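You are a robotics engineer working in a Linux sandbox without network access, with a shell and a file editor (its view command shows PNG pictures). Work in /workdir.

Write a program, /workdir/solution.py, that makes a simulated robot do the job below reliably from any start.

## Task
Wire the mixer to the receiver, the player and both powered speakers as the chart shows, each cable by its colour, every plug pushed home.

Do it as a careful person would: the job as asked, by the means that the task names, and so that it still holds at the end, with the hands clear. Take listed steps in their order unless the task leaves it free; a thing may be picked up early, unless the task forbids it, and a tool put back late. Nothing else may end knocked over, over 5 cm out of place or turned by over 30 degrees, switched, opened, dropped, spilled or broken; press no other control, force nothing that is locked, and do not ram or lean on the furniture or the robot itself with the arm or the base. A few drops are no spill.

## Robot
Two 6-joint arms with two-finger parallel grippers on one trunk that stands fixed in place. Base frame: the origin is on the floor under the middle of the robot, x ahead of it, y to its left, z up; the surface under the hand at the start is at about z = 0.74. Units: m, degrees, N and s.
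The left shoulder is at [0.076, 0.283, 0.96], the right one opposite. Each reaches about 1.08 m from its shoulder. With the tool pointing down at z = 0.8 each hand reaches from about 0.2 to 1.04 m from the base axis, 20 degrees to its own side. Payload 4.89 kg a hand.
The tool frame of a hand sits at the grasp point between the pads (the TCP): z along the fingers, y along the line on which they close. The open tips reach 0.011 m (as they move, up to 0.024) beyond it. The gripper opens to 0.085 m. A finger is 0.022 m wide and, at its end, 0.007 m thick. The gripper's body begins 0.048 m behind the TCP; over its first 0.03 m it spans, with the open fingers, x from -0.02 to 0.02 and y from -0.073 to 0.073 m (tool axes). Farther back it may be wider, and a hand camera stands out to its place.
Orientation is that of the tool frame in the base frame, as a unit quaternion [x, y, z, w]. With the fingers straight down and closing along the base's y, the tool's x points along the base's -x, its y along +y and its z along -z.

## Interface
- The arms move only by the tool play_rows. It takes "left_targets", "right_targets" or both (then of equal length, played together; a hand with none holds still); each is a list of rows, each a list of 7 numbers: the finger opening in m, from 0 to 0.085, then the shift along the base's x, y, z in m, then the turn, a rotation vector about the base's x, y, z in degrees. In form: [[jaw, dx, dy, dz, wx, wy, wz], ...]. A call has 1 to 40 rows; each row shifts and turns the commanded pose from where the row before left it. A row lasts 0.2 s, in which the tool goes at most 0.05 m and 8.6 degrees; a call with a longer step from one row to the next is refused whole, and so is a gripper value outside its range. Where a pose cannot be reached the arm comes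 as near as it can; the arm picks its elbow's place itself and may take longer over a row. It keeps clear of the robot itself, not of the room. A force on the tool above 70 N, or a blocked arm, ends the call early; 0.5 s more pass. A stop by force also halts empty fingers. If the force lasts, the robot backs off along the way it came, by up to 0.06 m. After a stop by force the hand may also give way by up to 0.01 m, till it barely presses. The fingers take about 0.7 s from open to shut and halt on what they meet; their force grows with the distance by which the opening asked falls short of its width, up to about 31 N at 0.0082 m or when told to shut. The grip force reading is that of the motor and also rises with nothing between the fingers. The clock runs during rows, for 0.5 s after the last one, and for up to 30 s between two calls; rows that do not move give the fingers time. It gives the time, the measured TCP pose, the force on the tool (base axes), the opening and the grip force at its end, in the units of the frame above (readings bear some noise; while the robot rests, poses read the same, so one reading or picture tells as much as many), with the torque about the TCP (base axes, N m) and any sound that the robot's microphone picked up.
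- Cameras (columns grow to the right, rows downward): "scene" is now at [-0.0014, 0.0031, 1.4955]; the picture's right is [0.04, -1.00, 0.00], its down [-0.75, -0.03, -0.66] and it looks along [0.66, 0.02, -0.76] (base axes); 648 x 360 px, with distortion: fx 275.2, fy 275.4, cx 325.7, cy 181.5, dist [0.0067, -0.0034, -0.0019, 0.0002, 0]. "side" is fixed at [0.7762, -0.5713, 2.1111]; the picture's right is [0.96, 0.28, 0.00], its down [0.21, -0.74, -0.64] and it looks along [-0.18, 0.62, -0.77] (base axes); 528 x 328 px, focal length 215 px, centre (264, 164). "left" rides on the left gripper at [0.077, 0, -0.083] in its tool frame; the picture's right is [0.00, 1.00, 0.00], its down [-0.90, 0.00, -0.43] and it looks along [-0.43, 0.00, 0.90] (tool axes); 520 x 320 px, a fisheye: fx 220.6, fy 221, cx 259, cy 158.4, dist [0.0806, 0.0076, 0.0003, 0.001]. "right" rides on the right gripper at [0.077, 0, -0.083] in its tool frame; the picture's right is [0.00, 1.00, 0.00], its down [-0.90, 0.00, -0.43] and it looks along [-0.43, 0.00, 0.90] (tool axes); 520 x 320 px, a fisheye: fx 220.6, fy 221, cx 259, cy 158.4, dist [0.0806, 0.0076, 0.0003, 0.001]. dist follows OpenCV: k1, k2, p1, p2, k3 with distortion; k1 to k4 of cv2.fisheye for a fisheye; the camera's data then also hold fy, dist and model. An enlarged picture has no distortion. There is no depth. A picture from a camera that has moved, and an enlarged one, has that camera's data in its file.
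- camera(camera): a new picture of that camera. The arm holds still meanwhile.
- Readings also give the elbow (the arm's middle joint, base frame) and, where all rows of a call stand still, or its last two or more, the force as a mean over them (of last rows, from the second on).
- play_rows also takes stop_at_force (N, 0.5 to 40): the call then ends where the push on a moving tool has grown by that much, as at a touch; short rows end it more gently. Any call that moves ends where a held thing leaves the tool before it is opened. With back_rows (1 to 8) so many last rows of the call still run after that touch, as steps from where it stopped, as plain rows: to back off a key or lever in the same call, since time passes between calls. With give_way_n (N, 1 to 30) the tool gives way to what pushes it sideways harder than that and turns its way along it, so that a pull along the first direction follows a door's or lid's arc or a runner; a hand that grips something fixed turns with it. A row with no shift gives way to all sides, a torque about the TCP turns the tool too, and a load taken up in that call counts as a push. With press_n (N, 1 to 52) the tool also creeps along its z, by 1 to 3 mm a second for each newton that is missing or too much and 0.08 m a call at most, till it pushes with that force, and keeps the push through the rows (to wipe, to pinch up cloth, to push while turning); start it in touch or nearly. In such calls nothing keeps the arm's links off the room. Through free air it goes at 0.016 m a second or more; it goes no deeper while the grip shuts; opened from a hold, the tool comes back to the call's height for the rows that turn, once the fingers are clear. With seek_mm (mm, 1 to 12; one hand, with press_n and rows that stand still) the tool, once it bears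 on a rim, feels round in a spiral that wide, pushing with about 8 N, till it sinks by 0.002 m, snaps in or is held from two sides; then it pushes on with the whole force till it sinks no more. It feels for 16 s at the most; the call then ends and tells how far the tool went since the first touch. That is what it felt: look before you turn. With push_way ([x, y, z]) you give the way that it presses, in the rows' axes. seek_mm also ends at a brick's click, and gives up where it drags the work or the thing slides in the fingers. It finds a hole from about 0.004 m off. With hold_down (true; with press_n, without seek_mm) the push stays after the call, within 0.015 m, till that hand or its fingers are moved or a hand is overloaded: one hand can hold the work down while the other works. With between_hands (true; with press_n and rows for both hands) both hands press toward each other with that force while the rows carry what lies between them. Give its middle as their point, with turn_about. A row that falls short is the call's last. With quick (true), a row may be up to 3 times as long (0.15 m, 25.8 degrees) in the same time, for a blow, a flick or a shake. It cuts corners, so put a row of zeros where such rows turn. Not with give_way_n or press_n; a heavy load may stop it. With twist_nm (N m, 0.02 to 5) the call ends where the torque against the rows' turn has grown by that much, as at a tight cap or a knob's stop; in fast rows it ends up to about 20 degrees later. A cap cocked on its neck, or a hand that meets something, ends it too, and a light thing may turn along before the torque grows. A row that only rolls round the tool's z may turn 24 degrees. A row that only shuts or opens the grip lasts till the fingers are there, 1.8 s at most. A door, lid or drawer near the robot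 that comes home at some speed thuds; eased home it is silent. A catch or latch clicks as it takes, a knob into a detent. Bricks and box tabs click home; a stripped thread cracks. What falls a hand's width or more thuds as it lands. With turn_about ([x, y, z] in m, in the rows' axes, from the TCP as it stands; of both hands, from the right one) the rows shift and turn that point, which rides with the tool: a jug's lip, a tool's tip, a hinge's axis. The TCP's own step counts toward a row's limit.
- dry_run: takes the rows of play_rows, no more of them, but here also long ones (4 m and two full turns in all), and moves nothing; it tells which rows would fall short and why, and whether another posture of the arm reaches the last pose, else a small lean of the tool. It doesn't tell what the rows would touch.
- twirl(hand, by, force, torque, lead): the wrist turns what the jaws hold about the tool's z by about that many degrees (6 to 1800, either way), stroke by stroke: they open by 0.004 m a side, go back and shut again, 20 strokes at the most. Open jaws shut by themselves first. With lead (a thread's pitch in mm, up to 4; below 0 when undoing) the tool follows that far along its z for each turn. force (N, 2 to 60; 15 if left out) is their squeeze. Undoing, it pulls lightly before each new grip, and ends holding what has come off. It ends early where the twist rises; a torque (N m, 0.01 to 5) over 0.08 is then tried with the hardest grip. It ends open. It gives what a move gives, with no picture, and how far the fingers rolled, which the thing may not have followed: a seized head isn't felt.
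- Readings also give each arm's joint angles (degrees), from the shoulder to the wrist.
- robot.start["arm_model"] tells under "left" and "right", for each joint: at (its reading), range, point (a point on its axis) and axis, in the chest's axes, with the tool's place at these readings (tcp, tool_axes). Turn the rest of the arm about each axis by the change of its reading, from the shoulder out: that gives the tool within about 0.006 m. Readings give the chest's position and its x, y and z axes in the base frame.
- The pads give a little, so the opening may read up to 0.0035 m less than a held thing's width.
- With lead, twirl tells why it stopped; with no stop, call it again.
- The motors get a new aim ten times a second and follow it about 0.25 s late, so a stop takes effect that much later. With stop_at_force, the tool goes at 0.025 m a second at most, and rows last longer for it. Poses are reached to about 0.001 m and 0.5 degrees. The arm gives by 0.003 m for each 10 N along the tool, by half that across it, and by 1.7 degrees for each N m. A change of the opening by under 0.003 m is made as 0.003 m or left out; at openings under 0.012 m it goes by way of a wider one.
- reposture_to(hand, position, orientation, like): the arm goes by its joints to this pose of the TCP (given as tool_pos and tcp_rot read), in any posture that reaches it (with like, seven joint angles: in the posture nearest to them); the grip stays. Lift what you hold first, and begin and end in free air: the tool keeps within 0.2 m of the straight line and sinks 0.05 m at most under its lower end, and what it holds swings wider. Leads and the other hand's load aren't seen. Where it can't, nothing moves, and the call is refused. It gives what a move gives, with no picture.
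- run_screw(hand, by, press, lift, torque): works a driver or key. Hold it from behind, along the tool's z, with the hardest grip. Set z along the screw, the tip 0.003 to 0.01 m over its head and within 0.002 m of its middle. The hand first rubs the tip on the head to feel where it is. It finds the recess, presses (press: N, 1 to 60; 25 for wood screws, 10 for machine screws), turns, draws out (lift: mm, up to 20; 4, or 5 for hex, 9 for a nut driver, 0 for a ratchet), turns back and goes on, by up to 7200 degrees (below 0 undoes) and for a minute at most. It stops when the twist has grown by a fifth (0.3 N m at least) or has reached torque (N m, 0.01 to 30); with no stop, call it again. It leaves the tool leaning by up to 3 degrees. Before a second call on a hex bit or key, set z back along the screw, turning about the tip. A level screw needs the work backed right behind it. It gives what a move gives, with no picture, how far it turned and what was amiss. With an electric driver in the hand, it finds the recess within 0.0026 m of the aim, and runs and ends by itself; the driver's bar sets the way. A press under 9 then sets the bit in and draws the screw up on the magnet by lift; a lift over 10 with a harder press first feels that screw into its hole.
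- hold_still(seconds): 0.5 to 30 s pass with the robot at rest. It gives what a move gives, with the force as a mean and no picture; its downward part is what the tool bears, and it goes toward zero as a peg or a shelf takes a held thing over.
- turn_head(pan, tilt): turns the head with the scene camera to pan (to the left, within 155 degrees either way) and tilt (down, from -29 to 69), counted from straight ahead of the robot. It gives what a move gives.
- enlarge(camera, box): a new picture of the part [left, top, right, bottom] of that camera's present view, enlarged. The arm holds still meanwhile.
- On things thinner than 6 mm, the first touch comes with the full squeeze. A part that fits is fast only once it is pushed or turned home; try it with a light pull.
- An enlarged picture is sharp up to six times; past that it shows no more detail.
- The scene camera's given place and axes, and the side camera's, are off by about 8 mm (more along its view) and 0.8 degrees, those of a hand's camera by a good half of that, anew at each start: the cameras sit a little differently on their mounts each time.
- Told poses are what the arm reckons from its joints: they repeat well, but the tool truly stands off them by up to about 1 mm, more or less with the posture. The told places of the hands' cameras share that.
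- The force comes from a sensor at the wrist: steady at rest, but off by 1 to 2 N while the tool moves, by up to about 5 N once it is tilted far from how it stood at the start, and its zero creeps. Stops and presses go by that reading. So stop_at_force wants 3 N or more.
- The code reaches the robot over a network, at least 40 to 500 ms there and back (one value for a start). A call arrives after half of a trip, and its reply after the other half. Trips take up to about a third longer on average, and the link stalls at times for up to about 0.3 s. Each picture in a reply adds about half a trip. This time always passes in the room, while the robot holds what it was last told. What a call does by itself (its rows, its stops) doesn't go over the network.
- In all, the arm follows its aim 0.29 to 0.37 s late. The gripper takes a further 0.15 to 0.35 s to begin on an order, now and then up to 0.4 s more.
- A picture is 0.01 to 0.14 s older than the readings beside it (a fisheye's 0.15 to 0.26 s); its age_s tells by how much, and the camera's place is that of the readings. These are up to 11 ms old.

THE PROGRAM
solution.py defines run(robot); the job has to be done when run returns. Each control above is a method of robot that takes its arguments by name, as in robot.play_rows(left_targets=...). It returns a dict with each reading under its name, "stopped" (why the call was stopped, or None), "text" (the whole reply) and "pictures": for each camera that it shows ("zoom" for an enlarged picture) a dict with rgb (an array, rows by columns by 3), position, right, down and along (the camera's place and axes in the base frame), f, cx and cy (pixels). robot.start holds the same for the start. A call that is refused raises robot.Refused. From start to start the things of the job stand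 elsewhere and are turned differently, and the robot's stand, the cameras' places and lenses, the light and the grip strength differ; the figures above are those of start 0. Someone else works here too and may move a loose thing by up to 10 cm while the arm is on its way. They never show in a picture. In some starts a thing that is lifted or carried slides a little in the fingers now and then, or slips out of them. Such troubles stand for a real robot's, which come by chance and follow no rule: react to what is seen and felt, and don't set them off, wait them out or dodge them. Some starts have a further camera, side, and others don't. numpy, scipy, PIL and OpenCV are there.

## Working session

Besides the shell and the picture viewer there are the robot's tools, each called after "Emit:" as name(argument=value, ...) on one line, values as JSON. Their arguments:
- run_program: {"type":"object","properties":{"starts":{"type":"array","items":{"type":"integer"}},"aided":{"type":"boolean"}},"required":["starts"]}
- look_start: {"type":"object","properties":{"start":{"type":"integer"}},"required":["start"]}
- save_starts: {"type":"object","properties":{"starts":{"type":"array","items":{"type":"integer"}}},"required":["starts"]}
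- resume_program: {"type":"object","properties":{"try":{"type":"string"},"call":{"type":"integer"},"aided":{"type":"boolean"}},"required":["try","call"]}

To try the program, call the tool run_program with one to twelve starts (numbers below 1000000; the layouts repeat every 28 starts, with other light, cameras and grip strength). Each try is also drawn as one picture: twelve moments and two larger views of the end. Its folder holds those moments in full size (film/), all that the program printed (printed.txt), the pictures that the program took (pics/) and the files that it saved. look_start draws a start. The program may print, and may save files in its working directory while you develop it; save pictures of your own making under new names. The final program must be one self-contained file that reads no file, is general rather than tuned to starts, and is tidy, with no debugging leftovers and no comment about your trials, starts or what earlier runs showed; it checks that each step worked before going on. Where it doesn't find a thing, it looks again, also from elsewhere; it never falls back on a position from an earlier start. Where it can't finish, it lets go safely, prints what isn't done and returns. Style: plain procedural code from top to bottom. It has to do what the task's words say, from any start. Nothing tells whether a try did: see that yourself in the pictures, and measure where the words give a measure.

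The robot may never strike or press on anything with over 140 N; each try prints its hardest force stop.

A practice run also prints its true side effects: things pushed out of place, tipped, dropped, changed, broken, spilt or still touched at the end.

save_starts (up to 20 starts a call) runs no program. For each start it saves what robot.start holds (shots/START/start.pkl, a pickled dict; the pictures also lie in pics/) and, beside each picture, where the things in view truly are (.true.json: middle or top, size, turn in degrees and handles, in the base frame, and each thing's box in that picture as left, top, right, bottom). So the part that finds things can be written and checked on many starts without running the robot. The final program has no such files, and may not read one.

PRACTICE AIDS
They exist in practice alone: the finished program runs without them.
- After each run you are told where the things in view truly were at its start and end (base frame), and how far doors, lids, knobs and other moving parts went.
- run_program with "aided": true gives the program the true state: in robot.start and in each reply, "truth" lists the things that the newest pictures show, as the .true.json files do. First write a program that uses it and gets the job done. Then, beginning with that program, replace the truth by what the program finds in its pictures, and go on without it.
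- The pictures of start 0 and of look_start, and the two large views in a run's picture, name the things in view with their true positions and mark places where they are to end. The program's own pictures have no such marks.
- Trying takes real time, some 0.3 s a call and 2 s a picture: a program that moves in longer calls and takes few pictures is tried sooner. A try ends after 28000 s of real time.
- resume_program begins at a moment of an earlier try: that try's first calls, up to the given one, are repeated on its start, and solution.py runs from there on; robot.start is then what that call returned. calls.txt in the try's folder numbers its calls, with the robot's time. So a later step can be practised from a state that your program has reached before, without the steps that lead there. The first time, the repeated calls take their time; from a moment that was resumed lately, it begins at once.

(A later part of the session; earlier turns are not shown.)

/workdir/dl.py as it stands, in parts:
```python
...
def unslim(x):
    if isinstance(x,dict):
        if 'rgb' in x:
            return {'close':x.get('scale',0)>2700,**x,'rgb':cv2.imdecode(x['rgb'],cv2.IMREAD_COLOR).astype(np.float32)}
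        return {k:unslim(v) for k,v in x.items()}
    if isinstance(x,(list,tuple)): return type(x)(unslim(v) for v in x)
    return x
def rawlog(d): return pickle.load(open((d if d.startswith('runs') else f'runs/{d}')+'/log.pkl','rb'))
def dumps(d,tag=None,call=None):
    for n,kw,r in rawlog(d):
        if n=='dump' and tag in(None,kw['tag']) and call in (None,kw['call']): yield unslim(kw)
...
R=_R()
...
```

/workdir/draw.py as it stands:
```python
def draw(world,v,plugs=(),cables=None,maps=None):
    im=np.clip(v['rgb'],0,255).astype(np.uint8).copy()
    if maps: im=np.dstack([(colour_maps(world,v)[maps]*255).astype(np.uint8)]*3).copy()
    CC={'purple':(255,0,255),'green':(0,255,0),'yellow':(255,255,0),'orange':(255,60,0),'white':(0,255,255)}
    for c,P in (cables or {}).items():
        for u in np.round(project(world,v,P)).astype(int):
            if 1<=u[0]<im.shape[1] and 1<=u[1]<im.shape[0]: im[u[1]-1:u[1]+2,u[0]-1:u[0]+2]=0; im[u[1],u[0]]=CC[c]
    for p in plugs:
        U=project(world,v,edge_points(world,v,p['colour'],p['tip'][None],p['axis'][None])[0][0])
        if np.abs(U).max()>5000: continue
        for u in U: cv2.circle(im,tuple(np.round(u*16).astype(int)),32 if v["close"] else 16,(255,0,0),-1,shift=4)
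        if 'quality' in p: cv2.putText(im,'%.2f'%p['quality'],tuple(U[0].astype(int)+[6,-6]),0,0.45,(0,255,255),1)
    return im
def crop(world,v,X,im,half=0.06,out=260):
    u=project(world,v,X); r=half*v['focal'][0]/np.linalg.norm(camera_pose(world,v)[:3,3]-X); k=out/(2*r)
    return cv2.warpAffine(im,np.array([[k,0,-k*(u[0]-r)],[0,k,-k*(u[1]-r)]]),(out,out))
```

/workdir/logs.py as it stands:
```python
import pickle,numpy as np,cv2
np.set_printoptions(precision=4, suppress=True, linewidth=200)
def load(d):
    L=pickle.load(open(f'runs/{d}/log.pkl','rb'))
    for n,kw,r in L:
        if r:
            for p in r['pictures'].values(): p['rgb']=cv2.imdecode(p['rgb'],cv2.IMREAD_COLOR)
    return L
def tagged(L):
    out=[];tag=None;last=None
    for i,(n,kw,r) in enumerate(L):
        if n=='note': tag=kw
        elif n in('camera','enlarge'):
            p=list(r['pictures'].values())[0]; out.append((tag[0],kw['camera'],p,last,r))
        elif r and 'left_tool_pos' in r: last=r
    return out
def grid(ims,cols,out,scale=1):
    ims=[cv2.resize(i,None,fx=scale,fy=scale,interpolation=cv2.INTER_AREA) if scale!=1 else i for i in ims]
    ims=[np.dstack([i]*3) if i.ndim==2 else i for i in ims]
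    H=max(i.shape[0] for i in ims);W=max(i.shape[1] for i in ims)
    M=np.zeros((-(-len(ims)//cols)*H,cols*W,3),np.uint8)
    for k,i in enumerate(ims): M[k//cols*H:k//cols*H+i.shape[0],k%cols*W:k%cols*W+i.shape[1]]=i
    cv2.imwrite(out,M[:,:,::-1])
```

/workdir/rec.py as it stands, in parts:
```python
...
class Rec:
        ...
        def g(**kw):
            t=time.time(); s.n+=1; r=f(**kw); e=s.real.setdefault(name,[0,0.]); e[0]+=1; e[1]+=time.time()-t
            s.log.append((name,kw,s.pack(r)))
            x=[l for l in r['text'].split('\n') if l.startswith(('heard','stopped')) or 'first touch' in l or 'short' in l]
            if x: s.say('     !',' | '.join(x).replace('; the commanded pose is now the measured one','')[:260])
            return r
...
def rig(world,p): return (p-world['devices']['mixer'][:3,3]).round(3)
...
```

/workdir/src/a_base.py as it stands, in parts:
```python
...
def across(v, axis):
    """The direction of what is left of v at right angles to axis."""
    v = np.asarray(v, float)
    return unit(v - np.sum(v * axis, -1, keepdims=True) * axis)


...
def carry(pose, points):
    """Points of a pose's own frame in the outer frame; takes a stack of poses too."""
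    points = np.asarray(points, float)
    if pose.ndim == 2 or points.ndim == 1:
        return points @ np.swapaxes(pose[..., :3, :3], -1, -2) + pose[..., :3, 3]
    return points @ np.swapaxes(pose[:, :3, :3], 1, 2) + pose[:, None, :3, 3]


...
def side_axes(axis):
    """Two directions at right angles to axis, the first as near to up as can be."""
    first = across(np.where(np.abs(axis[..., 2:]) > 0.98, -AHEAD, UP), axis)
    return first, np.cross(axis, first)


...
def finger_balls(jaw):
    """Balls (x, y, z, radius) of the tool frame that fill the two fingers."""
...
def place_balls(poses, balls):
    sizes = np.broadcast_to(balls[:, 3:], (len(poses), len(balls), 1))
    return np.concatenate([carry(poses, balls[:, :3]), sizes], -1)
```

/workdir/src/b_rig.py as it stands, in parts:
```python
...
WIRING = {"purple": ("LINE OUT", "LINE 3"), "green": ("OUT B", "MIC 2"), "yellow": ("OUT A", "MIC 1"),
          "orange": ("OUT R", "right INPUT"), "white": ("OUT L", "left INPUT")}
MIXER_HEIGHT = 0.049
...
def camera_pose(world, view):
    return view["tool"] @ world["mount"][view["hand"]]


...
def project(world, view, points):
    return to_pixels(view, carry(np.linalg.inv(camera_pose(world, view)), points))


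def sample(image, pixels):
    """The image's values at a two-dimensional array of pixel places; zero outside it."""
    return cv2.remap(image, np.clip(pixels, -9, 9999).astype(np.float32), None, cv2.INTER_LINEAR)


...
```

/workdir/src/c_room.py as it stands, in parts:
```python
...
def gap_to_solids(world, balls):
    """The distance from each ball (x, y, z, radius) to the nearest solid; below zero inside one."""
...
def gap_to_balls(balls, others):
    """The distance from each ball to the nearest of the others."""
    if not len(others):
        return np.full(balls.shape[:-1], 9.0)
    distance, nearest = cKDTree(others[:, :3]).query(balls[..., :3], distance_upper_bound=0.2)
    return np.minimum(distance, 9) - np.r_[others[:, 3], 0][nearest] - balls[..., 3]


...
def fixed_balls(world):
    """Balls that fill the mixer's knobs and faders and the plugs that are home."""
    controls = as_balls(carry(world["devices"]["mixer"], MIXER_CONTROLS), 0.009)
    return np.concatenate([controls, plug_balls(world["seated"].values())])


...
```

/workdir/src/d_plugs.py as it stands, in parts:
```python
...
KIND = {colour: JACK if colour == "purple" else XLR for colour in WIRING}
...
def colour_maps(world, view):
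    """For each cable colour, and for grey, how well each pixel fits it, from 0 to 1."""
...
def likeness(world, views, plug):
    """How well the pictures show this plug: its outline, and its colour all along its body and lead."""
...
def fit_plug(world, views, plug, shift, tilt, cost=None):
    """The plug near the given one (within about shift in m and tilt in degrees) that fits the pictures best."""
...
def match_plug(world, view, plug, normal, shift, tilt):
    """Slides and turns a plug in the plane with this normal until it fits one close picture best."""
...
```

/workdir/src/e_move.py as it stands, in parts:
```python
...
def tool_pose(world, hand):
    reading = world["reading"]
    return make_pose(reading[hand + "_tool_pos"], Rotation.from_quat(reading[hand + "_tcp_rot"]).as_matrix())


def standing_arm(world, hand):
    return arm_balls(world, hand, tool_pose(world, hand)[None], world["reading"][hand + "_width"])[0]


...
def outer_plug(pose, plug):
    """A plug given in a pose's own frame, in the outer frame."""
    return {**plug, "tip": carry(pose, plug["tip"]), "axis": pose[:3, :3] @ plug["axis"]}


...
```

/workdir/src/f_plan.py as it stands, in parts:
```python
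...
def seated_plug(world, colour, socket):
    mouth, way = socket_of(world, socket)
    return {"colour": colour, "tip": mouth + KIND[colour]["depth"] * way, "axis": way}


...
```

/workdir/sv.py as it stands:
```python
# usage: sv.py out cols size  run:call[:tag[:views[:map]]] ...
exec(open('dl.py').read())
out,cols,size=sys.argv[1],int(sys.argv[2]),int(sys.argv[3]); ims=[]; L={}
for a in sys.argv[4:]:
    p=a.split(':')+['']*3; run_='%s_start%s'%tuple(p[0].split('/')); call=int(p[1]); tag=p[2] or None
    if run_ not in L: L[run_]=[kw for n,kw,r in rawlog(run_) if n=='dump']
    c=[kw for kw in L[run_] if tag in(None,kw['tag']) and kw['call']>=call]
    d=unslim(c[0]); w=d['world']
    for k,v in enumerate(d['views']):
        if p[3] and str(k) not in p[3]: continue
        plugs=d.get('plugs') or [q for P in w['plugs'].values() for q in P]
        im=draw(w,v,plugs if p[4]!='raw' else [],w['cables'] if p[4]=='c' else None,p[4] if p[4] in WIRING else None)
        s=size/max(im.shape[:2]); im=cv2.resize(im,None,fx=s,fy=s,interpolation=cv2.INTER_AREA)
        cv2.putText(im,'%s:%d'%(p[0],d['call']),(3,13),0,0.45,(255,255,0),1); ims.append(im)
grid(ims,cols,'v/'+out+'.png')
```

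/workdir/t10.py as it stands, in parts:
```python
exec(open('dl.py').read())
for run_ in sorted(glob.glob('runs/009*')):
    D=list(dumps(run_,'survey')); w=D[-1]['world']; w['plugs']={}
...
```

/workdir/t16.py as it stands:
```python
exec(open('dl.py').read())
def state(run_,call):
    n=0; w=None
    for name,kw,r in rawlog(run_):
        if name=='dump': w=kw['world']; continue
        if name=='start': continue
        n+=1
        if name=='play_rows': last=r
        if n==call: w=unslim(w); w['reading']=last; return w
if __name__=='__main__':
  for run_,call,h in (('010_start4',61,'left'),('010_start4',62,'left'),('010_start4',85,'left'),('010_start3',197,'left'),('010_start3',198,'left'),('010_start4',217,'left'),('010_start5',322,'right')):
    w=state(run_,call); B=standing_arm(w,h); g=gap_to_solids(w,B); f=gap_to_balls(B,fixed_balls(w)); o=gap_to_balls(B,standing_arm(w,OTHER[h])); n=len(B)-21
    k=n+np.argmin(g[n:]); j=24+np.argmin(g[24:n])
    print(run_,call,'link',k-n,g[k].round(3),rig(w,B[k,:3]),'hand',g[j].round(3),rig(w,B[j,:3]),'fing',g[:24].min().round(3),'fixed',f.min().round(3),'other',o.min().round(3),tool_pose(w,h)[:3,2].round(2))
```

```bash
cd /workdir && python3 sv.py a 2 520 011/2:37:check:0 011/2:35:survey:1 && cat > t19.py <<'E'
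from t16 import *
w=state('011_start2',39); d=list(dumps('011_start2','check'))[0]; p=d['plugs'][0]
T=tool_pose(w,'left'); h=outer_plug(np.linalg.inv(T),p); print(h['tip'],h['axis'],T[:3,:3].round(2),rig(w,p['tip']),p['axis'])
B=place_balls(T[None],finger_balls(0.025))[0]; print(gap_to_solids(w,B).min(), gap_to_solids(w,standing_arm(w,'left'))[24:].min())
for q in w['plugs']['yellow']: print(outer_plug(np.linalg.inv(T),q)['tip'],outer_plug(np.linalg.inv(T),q)['axis'])
B=standing_arm(w,'left'); g=gap_to_solids(w,B); k=np.argsort(g)[:8]; print(k,g[k]); print(gap_to_balls(B,fixed_balls(w)).min())
E
python3 t19.py
```

```text
[0.023  0.0007 0.0394] [0.8286 0.0032 0.5598] [[ 0.18 -0.97  0.14]
 [-0.76 -0.22 -0.6 ]
 [ 0.62  0.   -0.78]] [ 0.027  0.161 -0.038] [ 0.2204 -0.9726  0.0743]
0.002162498503923416 0.029759017527103422
[ 0.0265 -0.0311  0.0437] [ 0.7297 -0.3694  0.5754]
[0.0235 0.0005 0.0392] [ 0.8321 -0.0044  0.5546]
[19 18 12 13 20 14 21 15] [0.0022 0.0022 0.0022 0.0022 0.0056 0.0056 0.0086 0.0087]
0.09037889997189796
```

View /workdir/v/a.png

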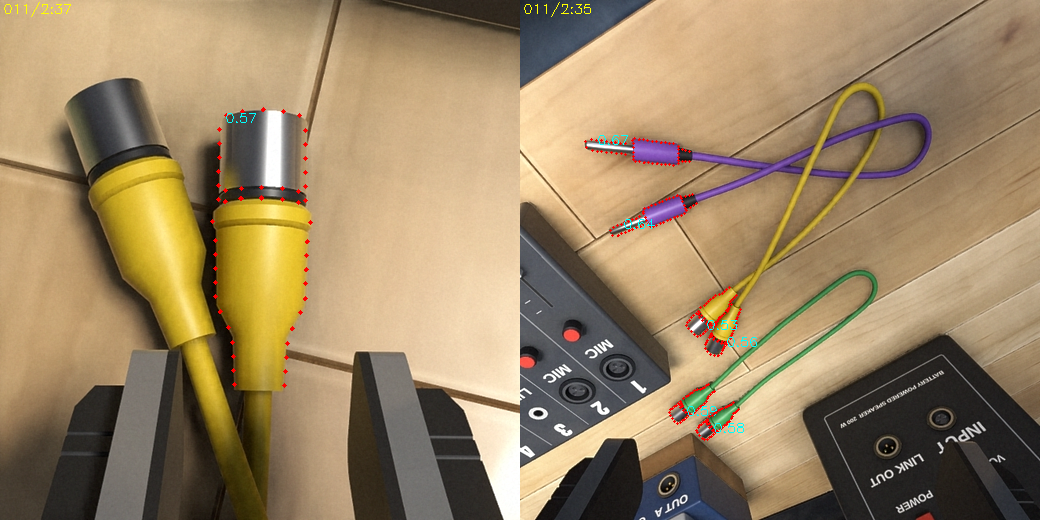

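```bash
cd /workdir && (OMP_NUM_THREADS=1 python3 t8.py > v/t8.txt 2>&1 &) ; cat > t20.py <<'E'
exec(open('dl.py').read()); R.quiet=True
rng=np.random.default_rng(1)
for run_ in sorted(glob.glob('runs/010*')):
    out=[]
    for d in dumps(run_,'check'):
        w=d['world']; v=d['views'][0]; p=d['plugs'][0]; c=p['colour']
        n=across(camera_pose(w,v)[:3,3]-p['tip'],p['axis']); up,side=side_axes(p['axis'])
        q=match_plug(w,v,p,up,0.002,4)
        f=[match_plug(w,v,{**p,'tip':p['tip']+o},up,0.002,4)['quality'] for o in (0.012*side,-0.02*side,0.014*p['axis'],-0.014*p['axis'])]
        sp=q['tip']-KIND[c]['spine'][:7,None]*q['axis']; fills={k:sample(colour_maps(w,v)[k],project(w,v,sp[None]))[0].mean() for k in WIRING}
        oth=max(x for k,x in fills.items() if k!=c)
        out.append('%s %.2f/%.2f d%.1f f%.1f/%.1f'%(c[0],q['quality'],max(f),np.linalg.norm(q['tip']-p['tip'])*1000,fills[c],oth))
    print(run_[-6:],' | '.join(out).replace('0.','.'))
E
OMP_NUM_THREADS=1 python3 t20.py
```

```text
start0 p .53/.30 d.4 f1.0/.0 | p .53/.32 d.3 f1.0/.0 | g .41/.22 d1.1 f.7/.1 | g .42/.27 d.5 f1.0/.0 | g .52/.25 d.3 f1.0/.0 | y .55/.25 d.1 f1.0/.0 | y .54/.25 d.7 f1.0/.0 | y .54/.33 d.4 f1.0/.0 | o .56/.28 d.3 f1.0/.0 | o .56/.26 d.1 f1.0/.0 | o .54/.28 d.1 f1.0/.0 | o .53/.23 d.2 f.9/.0 | w .42/.27 d.2 f1.0/.0 | w .40/.27 d.6 f1.0/.0 | w .41/.29 d.2 f1.0/.0 | w .44/.29 d1.9 f1.0/.0 | w .44/.23 d.3 f1.0/.0
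start1 p .53/.32 d.1 f1.0/.0 | g .41/.24 d.5 f1.0/.0 | g .47/.24 d.8 f1.0/.0 | g .44/.24 d.4 f1.0/.0 | y .52/.29 d.2 f1.0/.0 | y .52/.26 d.5 f1.0/.0 | o .53/.29 d.3 f1.0/.0 | o .51/.28 d.7 f1.0/.0 | w .41/.28 d.1 f1.0/.0 | w .42/.25 d.5 f1.0/.0 | w .42/.23 d.5 f1.0/.0 | w .39/.32 d.5 f1.0/.0 | w .45/.32 d1.2 f1.0/.0
start3 p .53/.32 d.3 f1.0/.0 | p .53/.35 d.9 f1.0/.0 | g .47/.25 d.6 f1.0/.0 | g .51/.33 d.7 f1.0/.0 | g .39/.29 d.5 f.7/.1 | y .52/.26 d.0 f1.0/.0 | y .54/.31 d.2 f1.0/.0 | o .55/.29 d.1 f1.0/.0 | o .43/.23 d.8 f.7/.1 | o .49/.22 d.0 f1.0/.0 | o .50/.27 d.2 f1.0/.0 | w .40/.28 d.4 f1.0/.0 | w .42/.24 d.3 f1.0/.0 | w .50/.27 d.3 f.0/.0 | w .51/.29 d.2 f.0/.0 | w .51/.26 d.1 f.0/.0
start4 p .53/.32 d1.2 f1.0/.0 | p .50/.29 d.5 f1.0/.0 | p .47/.31 d.5 f1.0/.0 | p .49/.29 d.4 f1.0/.0 | p .54/.28 d.7 f1.0/.0 | g .45/.23 d.3 f1.0/.0 | g .41/.21 d.1 f1.0/.0 | g .55/.26 d.3 f1.0/.0 | g .43/.23 d.4 f1.0/.0 | y .55/.31 d.5 f1.0/.0 | y .54/.29 d.3 f1.0/.0 | o .37/.25 d1.0 f.2/.6 | w .43/.35 d.4 f1.0/.0 | w .12/.14 d1.2 f.2/.0 | w .28/.29 d5.1 f.7/.0 | w .44/.27 d.5 f1.0/.0
start5 p .52/.28 d1.0 f1.0/.0 | p .54/.30 d.3 f1.0/.0 | g .45/.22 d.4 f1.0/.0 | g .47/.29 d.9 f1.0/.0 | g .48/.28 d.5 f1.0/.0 | y .52/.25 d.4 f1.0/.0 | y .51/.25 d.4 f1.0/.0 | o .54/.27 d.5 f1.0/.0 | o .51/.27 d.4 f1.0/.0 | w .46/.22 d.3 f1.0/.0 | w .41/.21 d.7 f1.0/.0 | w .42/.23 d.5 f1.0/.0 | w .45/.27 d.4 f.6/.0
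start7 p .54/.31 d1.4 f1.0/.0 | g .43/.20 d.2 f1.0/.0 | g .43/.25 d.3 f1.0/.0 | g .47/.28 d.3 f1.0/.0 | g .51/.25 d.4 f1.0/.1 | y .54/.24 d.5 f1.0/.0 | y .54/.24 d.3 f1.0/.0 | y .50/.24 d.5 f1.0/.0 | o .54/.26 d.4 f1.0/.0 | o .54/.23 d.1 f1.0/.0 | o .51/.30 d.3 f1.0/.0 | w .41/.21 d.4 f1.0/.0 | w .38/.24 d.1 f1.0/.0 | w .44/.25 d.2 f1.0/.0 | w .29/.35 d1.9 f.3/.0 | w .47/.23 d.8 f1.0/.0
```

```bash
cd /workdir && cat > top.py <<'E'
# top-down rectified picture in rig frame
def top(w,v,x0=-0.22,x1=0.3,y0=-0.55,y1=0.55,px=0.002,z=None):
    xs=np.arange(x1,x0,-px); ys=np.arange(y1,y0,-px)
    G=np.stack(np.meshgrid(xs,ys,[-MIXER_HEIGHT+0.004 if z is None else z],indexing='ij'),-1)[:,:,0]
    return np.clip(sample(cv2.GaussianBlur(v['rgb'],(0,0),0.8),project(w,v,carry(w['devices']['mixer'],G))),0,255).astype(np.uint8)
E
cat > t21.py <<'E'
exec(open('dl.py').read()); exec(open('top.py').read())
ims=[]
for run_ in sorted(glob.glob('runs/009*')):
    d=[d for d in dumps(run_,'survey') if rig(d['world'],d['mid'])[1]<0][0]
    im=top(d['world'],d['views'][2],-0.2,0.28,-0.56,0.0,0.0019); cv2.putText(im,run_[14:],(3,13),0,0.5,(255,255,0),1); ims.append(im)
grid(ims,4,'v/a.png')
E
python3 t21.py; cat v/t8.txt
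```

```text
(no output)
```

View /workdir/v/a.png

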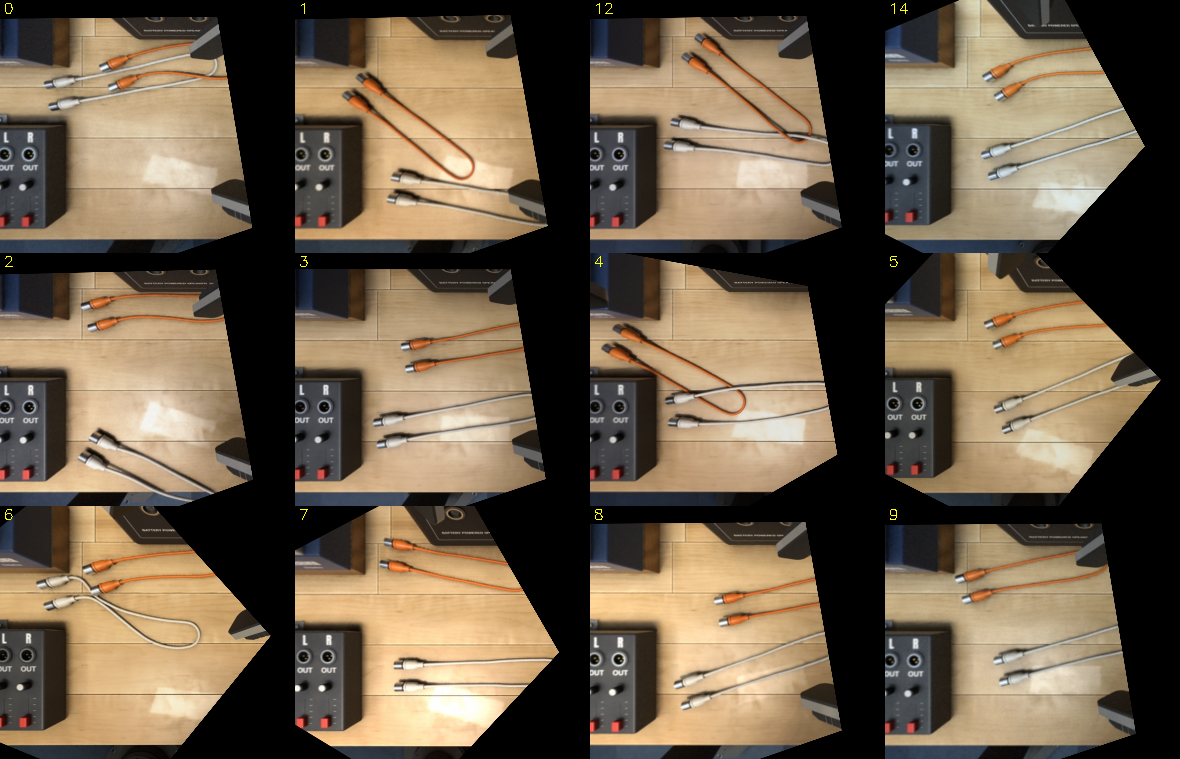

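```bash
cd /workdir && cat v/t8.txt; grep -h ' shut ' runs/01[01]_*/trace.txt | awk '{print $5}' | sort -n | awk '{a[NR]=$1} END{print a[2],a[int(NR/10)],a[int(NR/2)],a[NR]}'; cat > t22.py <<'E'
exec(open('dl.py').read()); R.quiet=True
def plug_in_socket(world, views, colour, socket):
    home = seated_plug(world, colour, socket)
    plugs = [{**home, "tip": home["tip"] - out * home["axis"]} for out in np.arange(0, KIND[colour]["depth"], 0.001)]
    plug = fit_plug(world, views, max(plugs, key=lambda plug: likeness(world, views, plug)), 0.001, 2)
    return plug,(home['tip']-plug['tip'])@home['axis']
for run_ in sorted(glob.glob('runs/010*')):
    d=unslim([kw for n,kw,r in rawlog(run_) if n=='dump' and kw['tag']=='survey'][-1]); w=d['world']; out=[]
    for c in WIRING:
        for s in WIRING[c]:
            if 'INPUT' in s: continue
            p,o=plug_in_socket(w,d['views'],c,s); out.append('%s%s %.2f %.1f'%(s.replace(' ',''),'*' if s in w['seated'] else '',p['quality'],o*1000))
    print(run_[-6:],' | '.join(out).replace('0.','.'))
E
OMP_NUM_THREADS=1 python3 t22.py
```

```text
{'male': array([0.  , 0.01, 0.01, 0.01, 0.01, 0.01, 0.01, 0.01, 0.01, 0.01, 0.01, 0.01, 0.01, 0.02, 0.02, 0.02, 0.02, 0.02, 0.02, 0.02, 0.02, 0.02, 0.02, 0.02, 0.02, 0.02, 0.02, 0.03, 0.03, 0.03, 0.06, 0.07]), 'female': array([0.24, 0.3 , 0.3 , 0.3 , 0.31, 0.34, 0.34, 0.34, 0.35, 0.36, 0.36, 0.37, 0.37, 0.37, 0.37, 0.37, 0.37, 0.37, 0.38, 0.38, 0.39, 0.39, 0.4 , 0.41, 0.42, 0.43, 0.43, 0.43, 0.44, 0.44, 0.44, 0.44,
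       0.45, 0.45, 0.47, 0.47, 0.5 , 0.51])}
120 [(0.4, 'white'), (0.41, 'white'), (0.46, 'green'), (0.49, 'white'), (0.5, 'white'), (0.5, 'white'), (0.5, 'white'), (0.5, 'yellow'), (0.51, 'white'), (0.51, 'yellow'), (0.52, 'white'), (0.52, 'white')]
[(0.2, 'yellow'), (0.21, 'green'), (0.21, 'yellow'), (0.26, 'white'), (0.27, 'white'), (0.28, 'yellow'), (0.29, 'white'), (0.3, 'white'), (0.32, 'white'), (0.37, 'white'), (0.41, 'white'), (0.42, 'white')]
[-0.0001  0.      0.0008] [0.0006 0.0006 0.0008] [0.0012 0.0015 0.0026]
28.3 28.9 39.0 43.5
start0 LINEOUT* .55 -1.0 | LINE3 .00 14.2 | OUTB* .35 -.2 | MIC2* .34 -.2 | OUTA* .55 -.5 | MIC1* .35 .4 | OUTR* .31 1.2 | OUTL .05 1.3
start1 LINEOUT .00 22.5 | LINE3* .54 1.7 | OUTB* .43 -.6 | MIC2* .39 2.5 | OUTA* .51 .2 | MIC1 .00 14.9 | OUTR* .41 2.0 | OUTL .12 11.5
start3 LINEOUT* .78 -1.9 | LINE3* .58 .1 | OUTB* .58 -.4 | MIC2 .00 17.3 | OUTA* .63 -.7 | MIC1* .51 .5 | OUTR* .49 -.1 | OUTL .05 12.6
start4 LINEOUT* .66 -.7 | LINE3 .00 1.3 | OUTB* .55 -.6 | MIC2* .31 4.2 | OUTA* .67 -.4 | MIC1* .48 .7 | OUTR .00 1.2 | OUTL .02 12.7
start5 LINEOUT* .72 -1.1 | LINE3* .55 -3.2 | OUTB* .42 -.9 | MIC2* .42 1.2 | OUTA* .32 .1 | MIC1 .00 13.9 | OUTR* .55 1.1 | OUTL* .23 -.0
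start7 LINEOUT .00 21.2 | LINE3* .61 -2.8 | OUTB* .58 .1 | MIC2* .44 -.3 | OUTA* .55 .4 | MIC1* .46 -1.4 | OUTR* .50 -1.2 | OUTL .11 11.9
```

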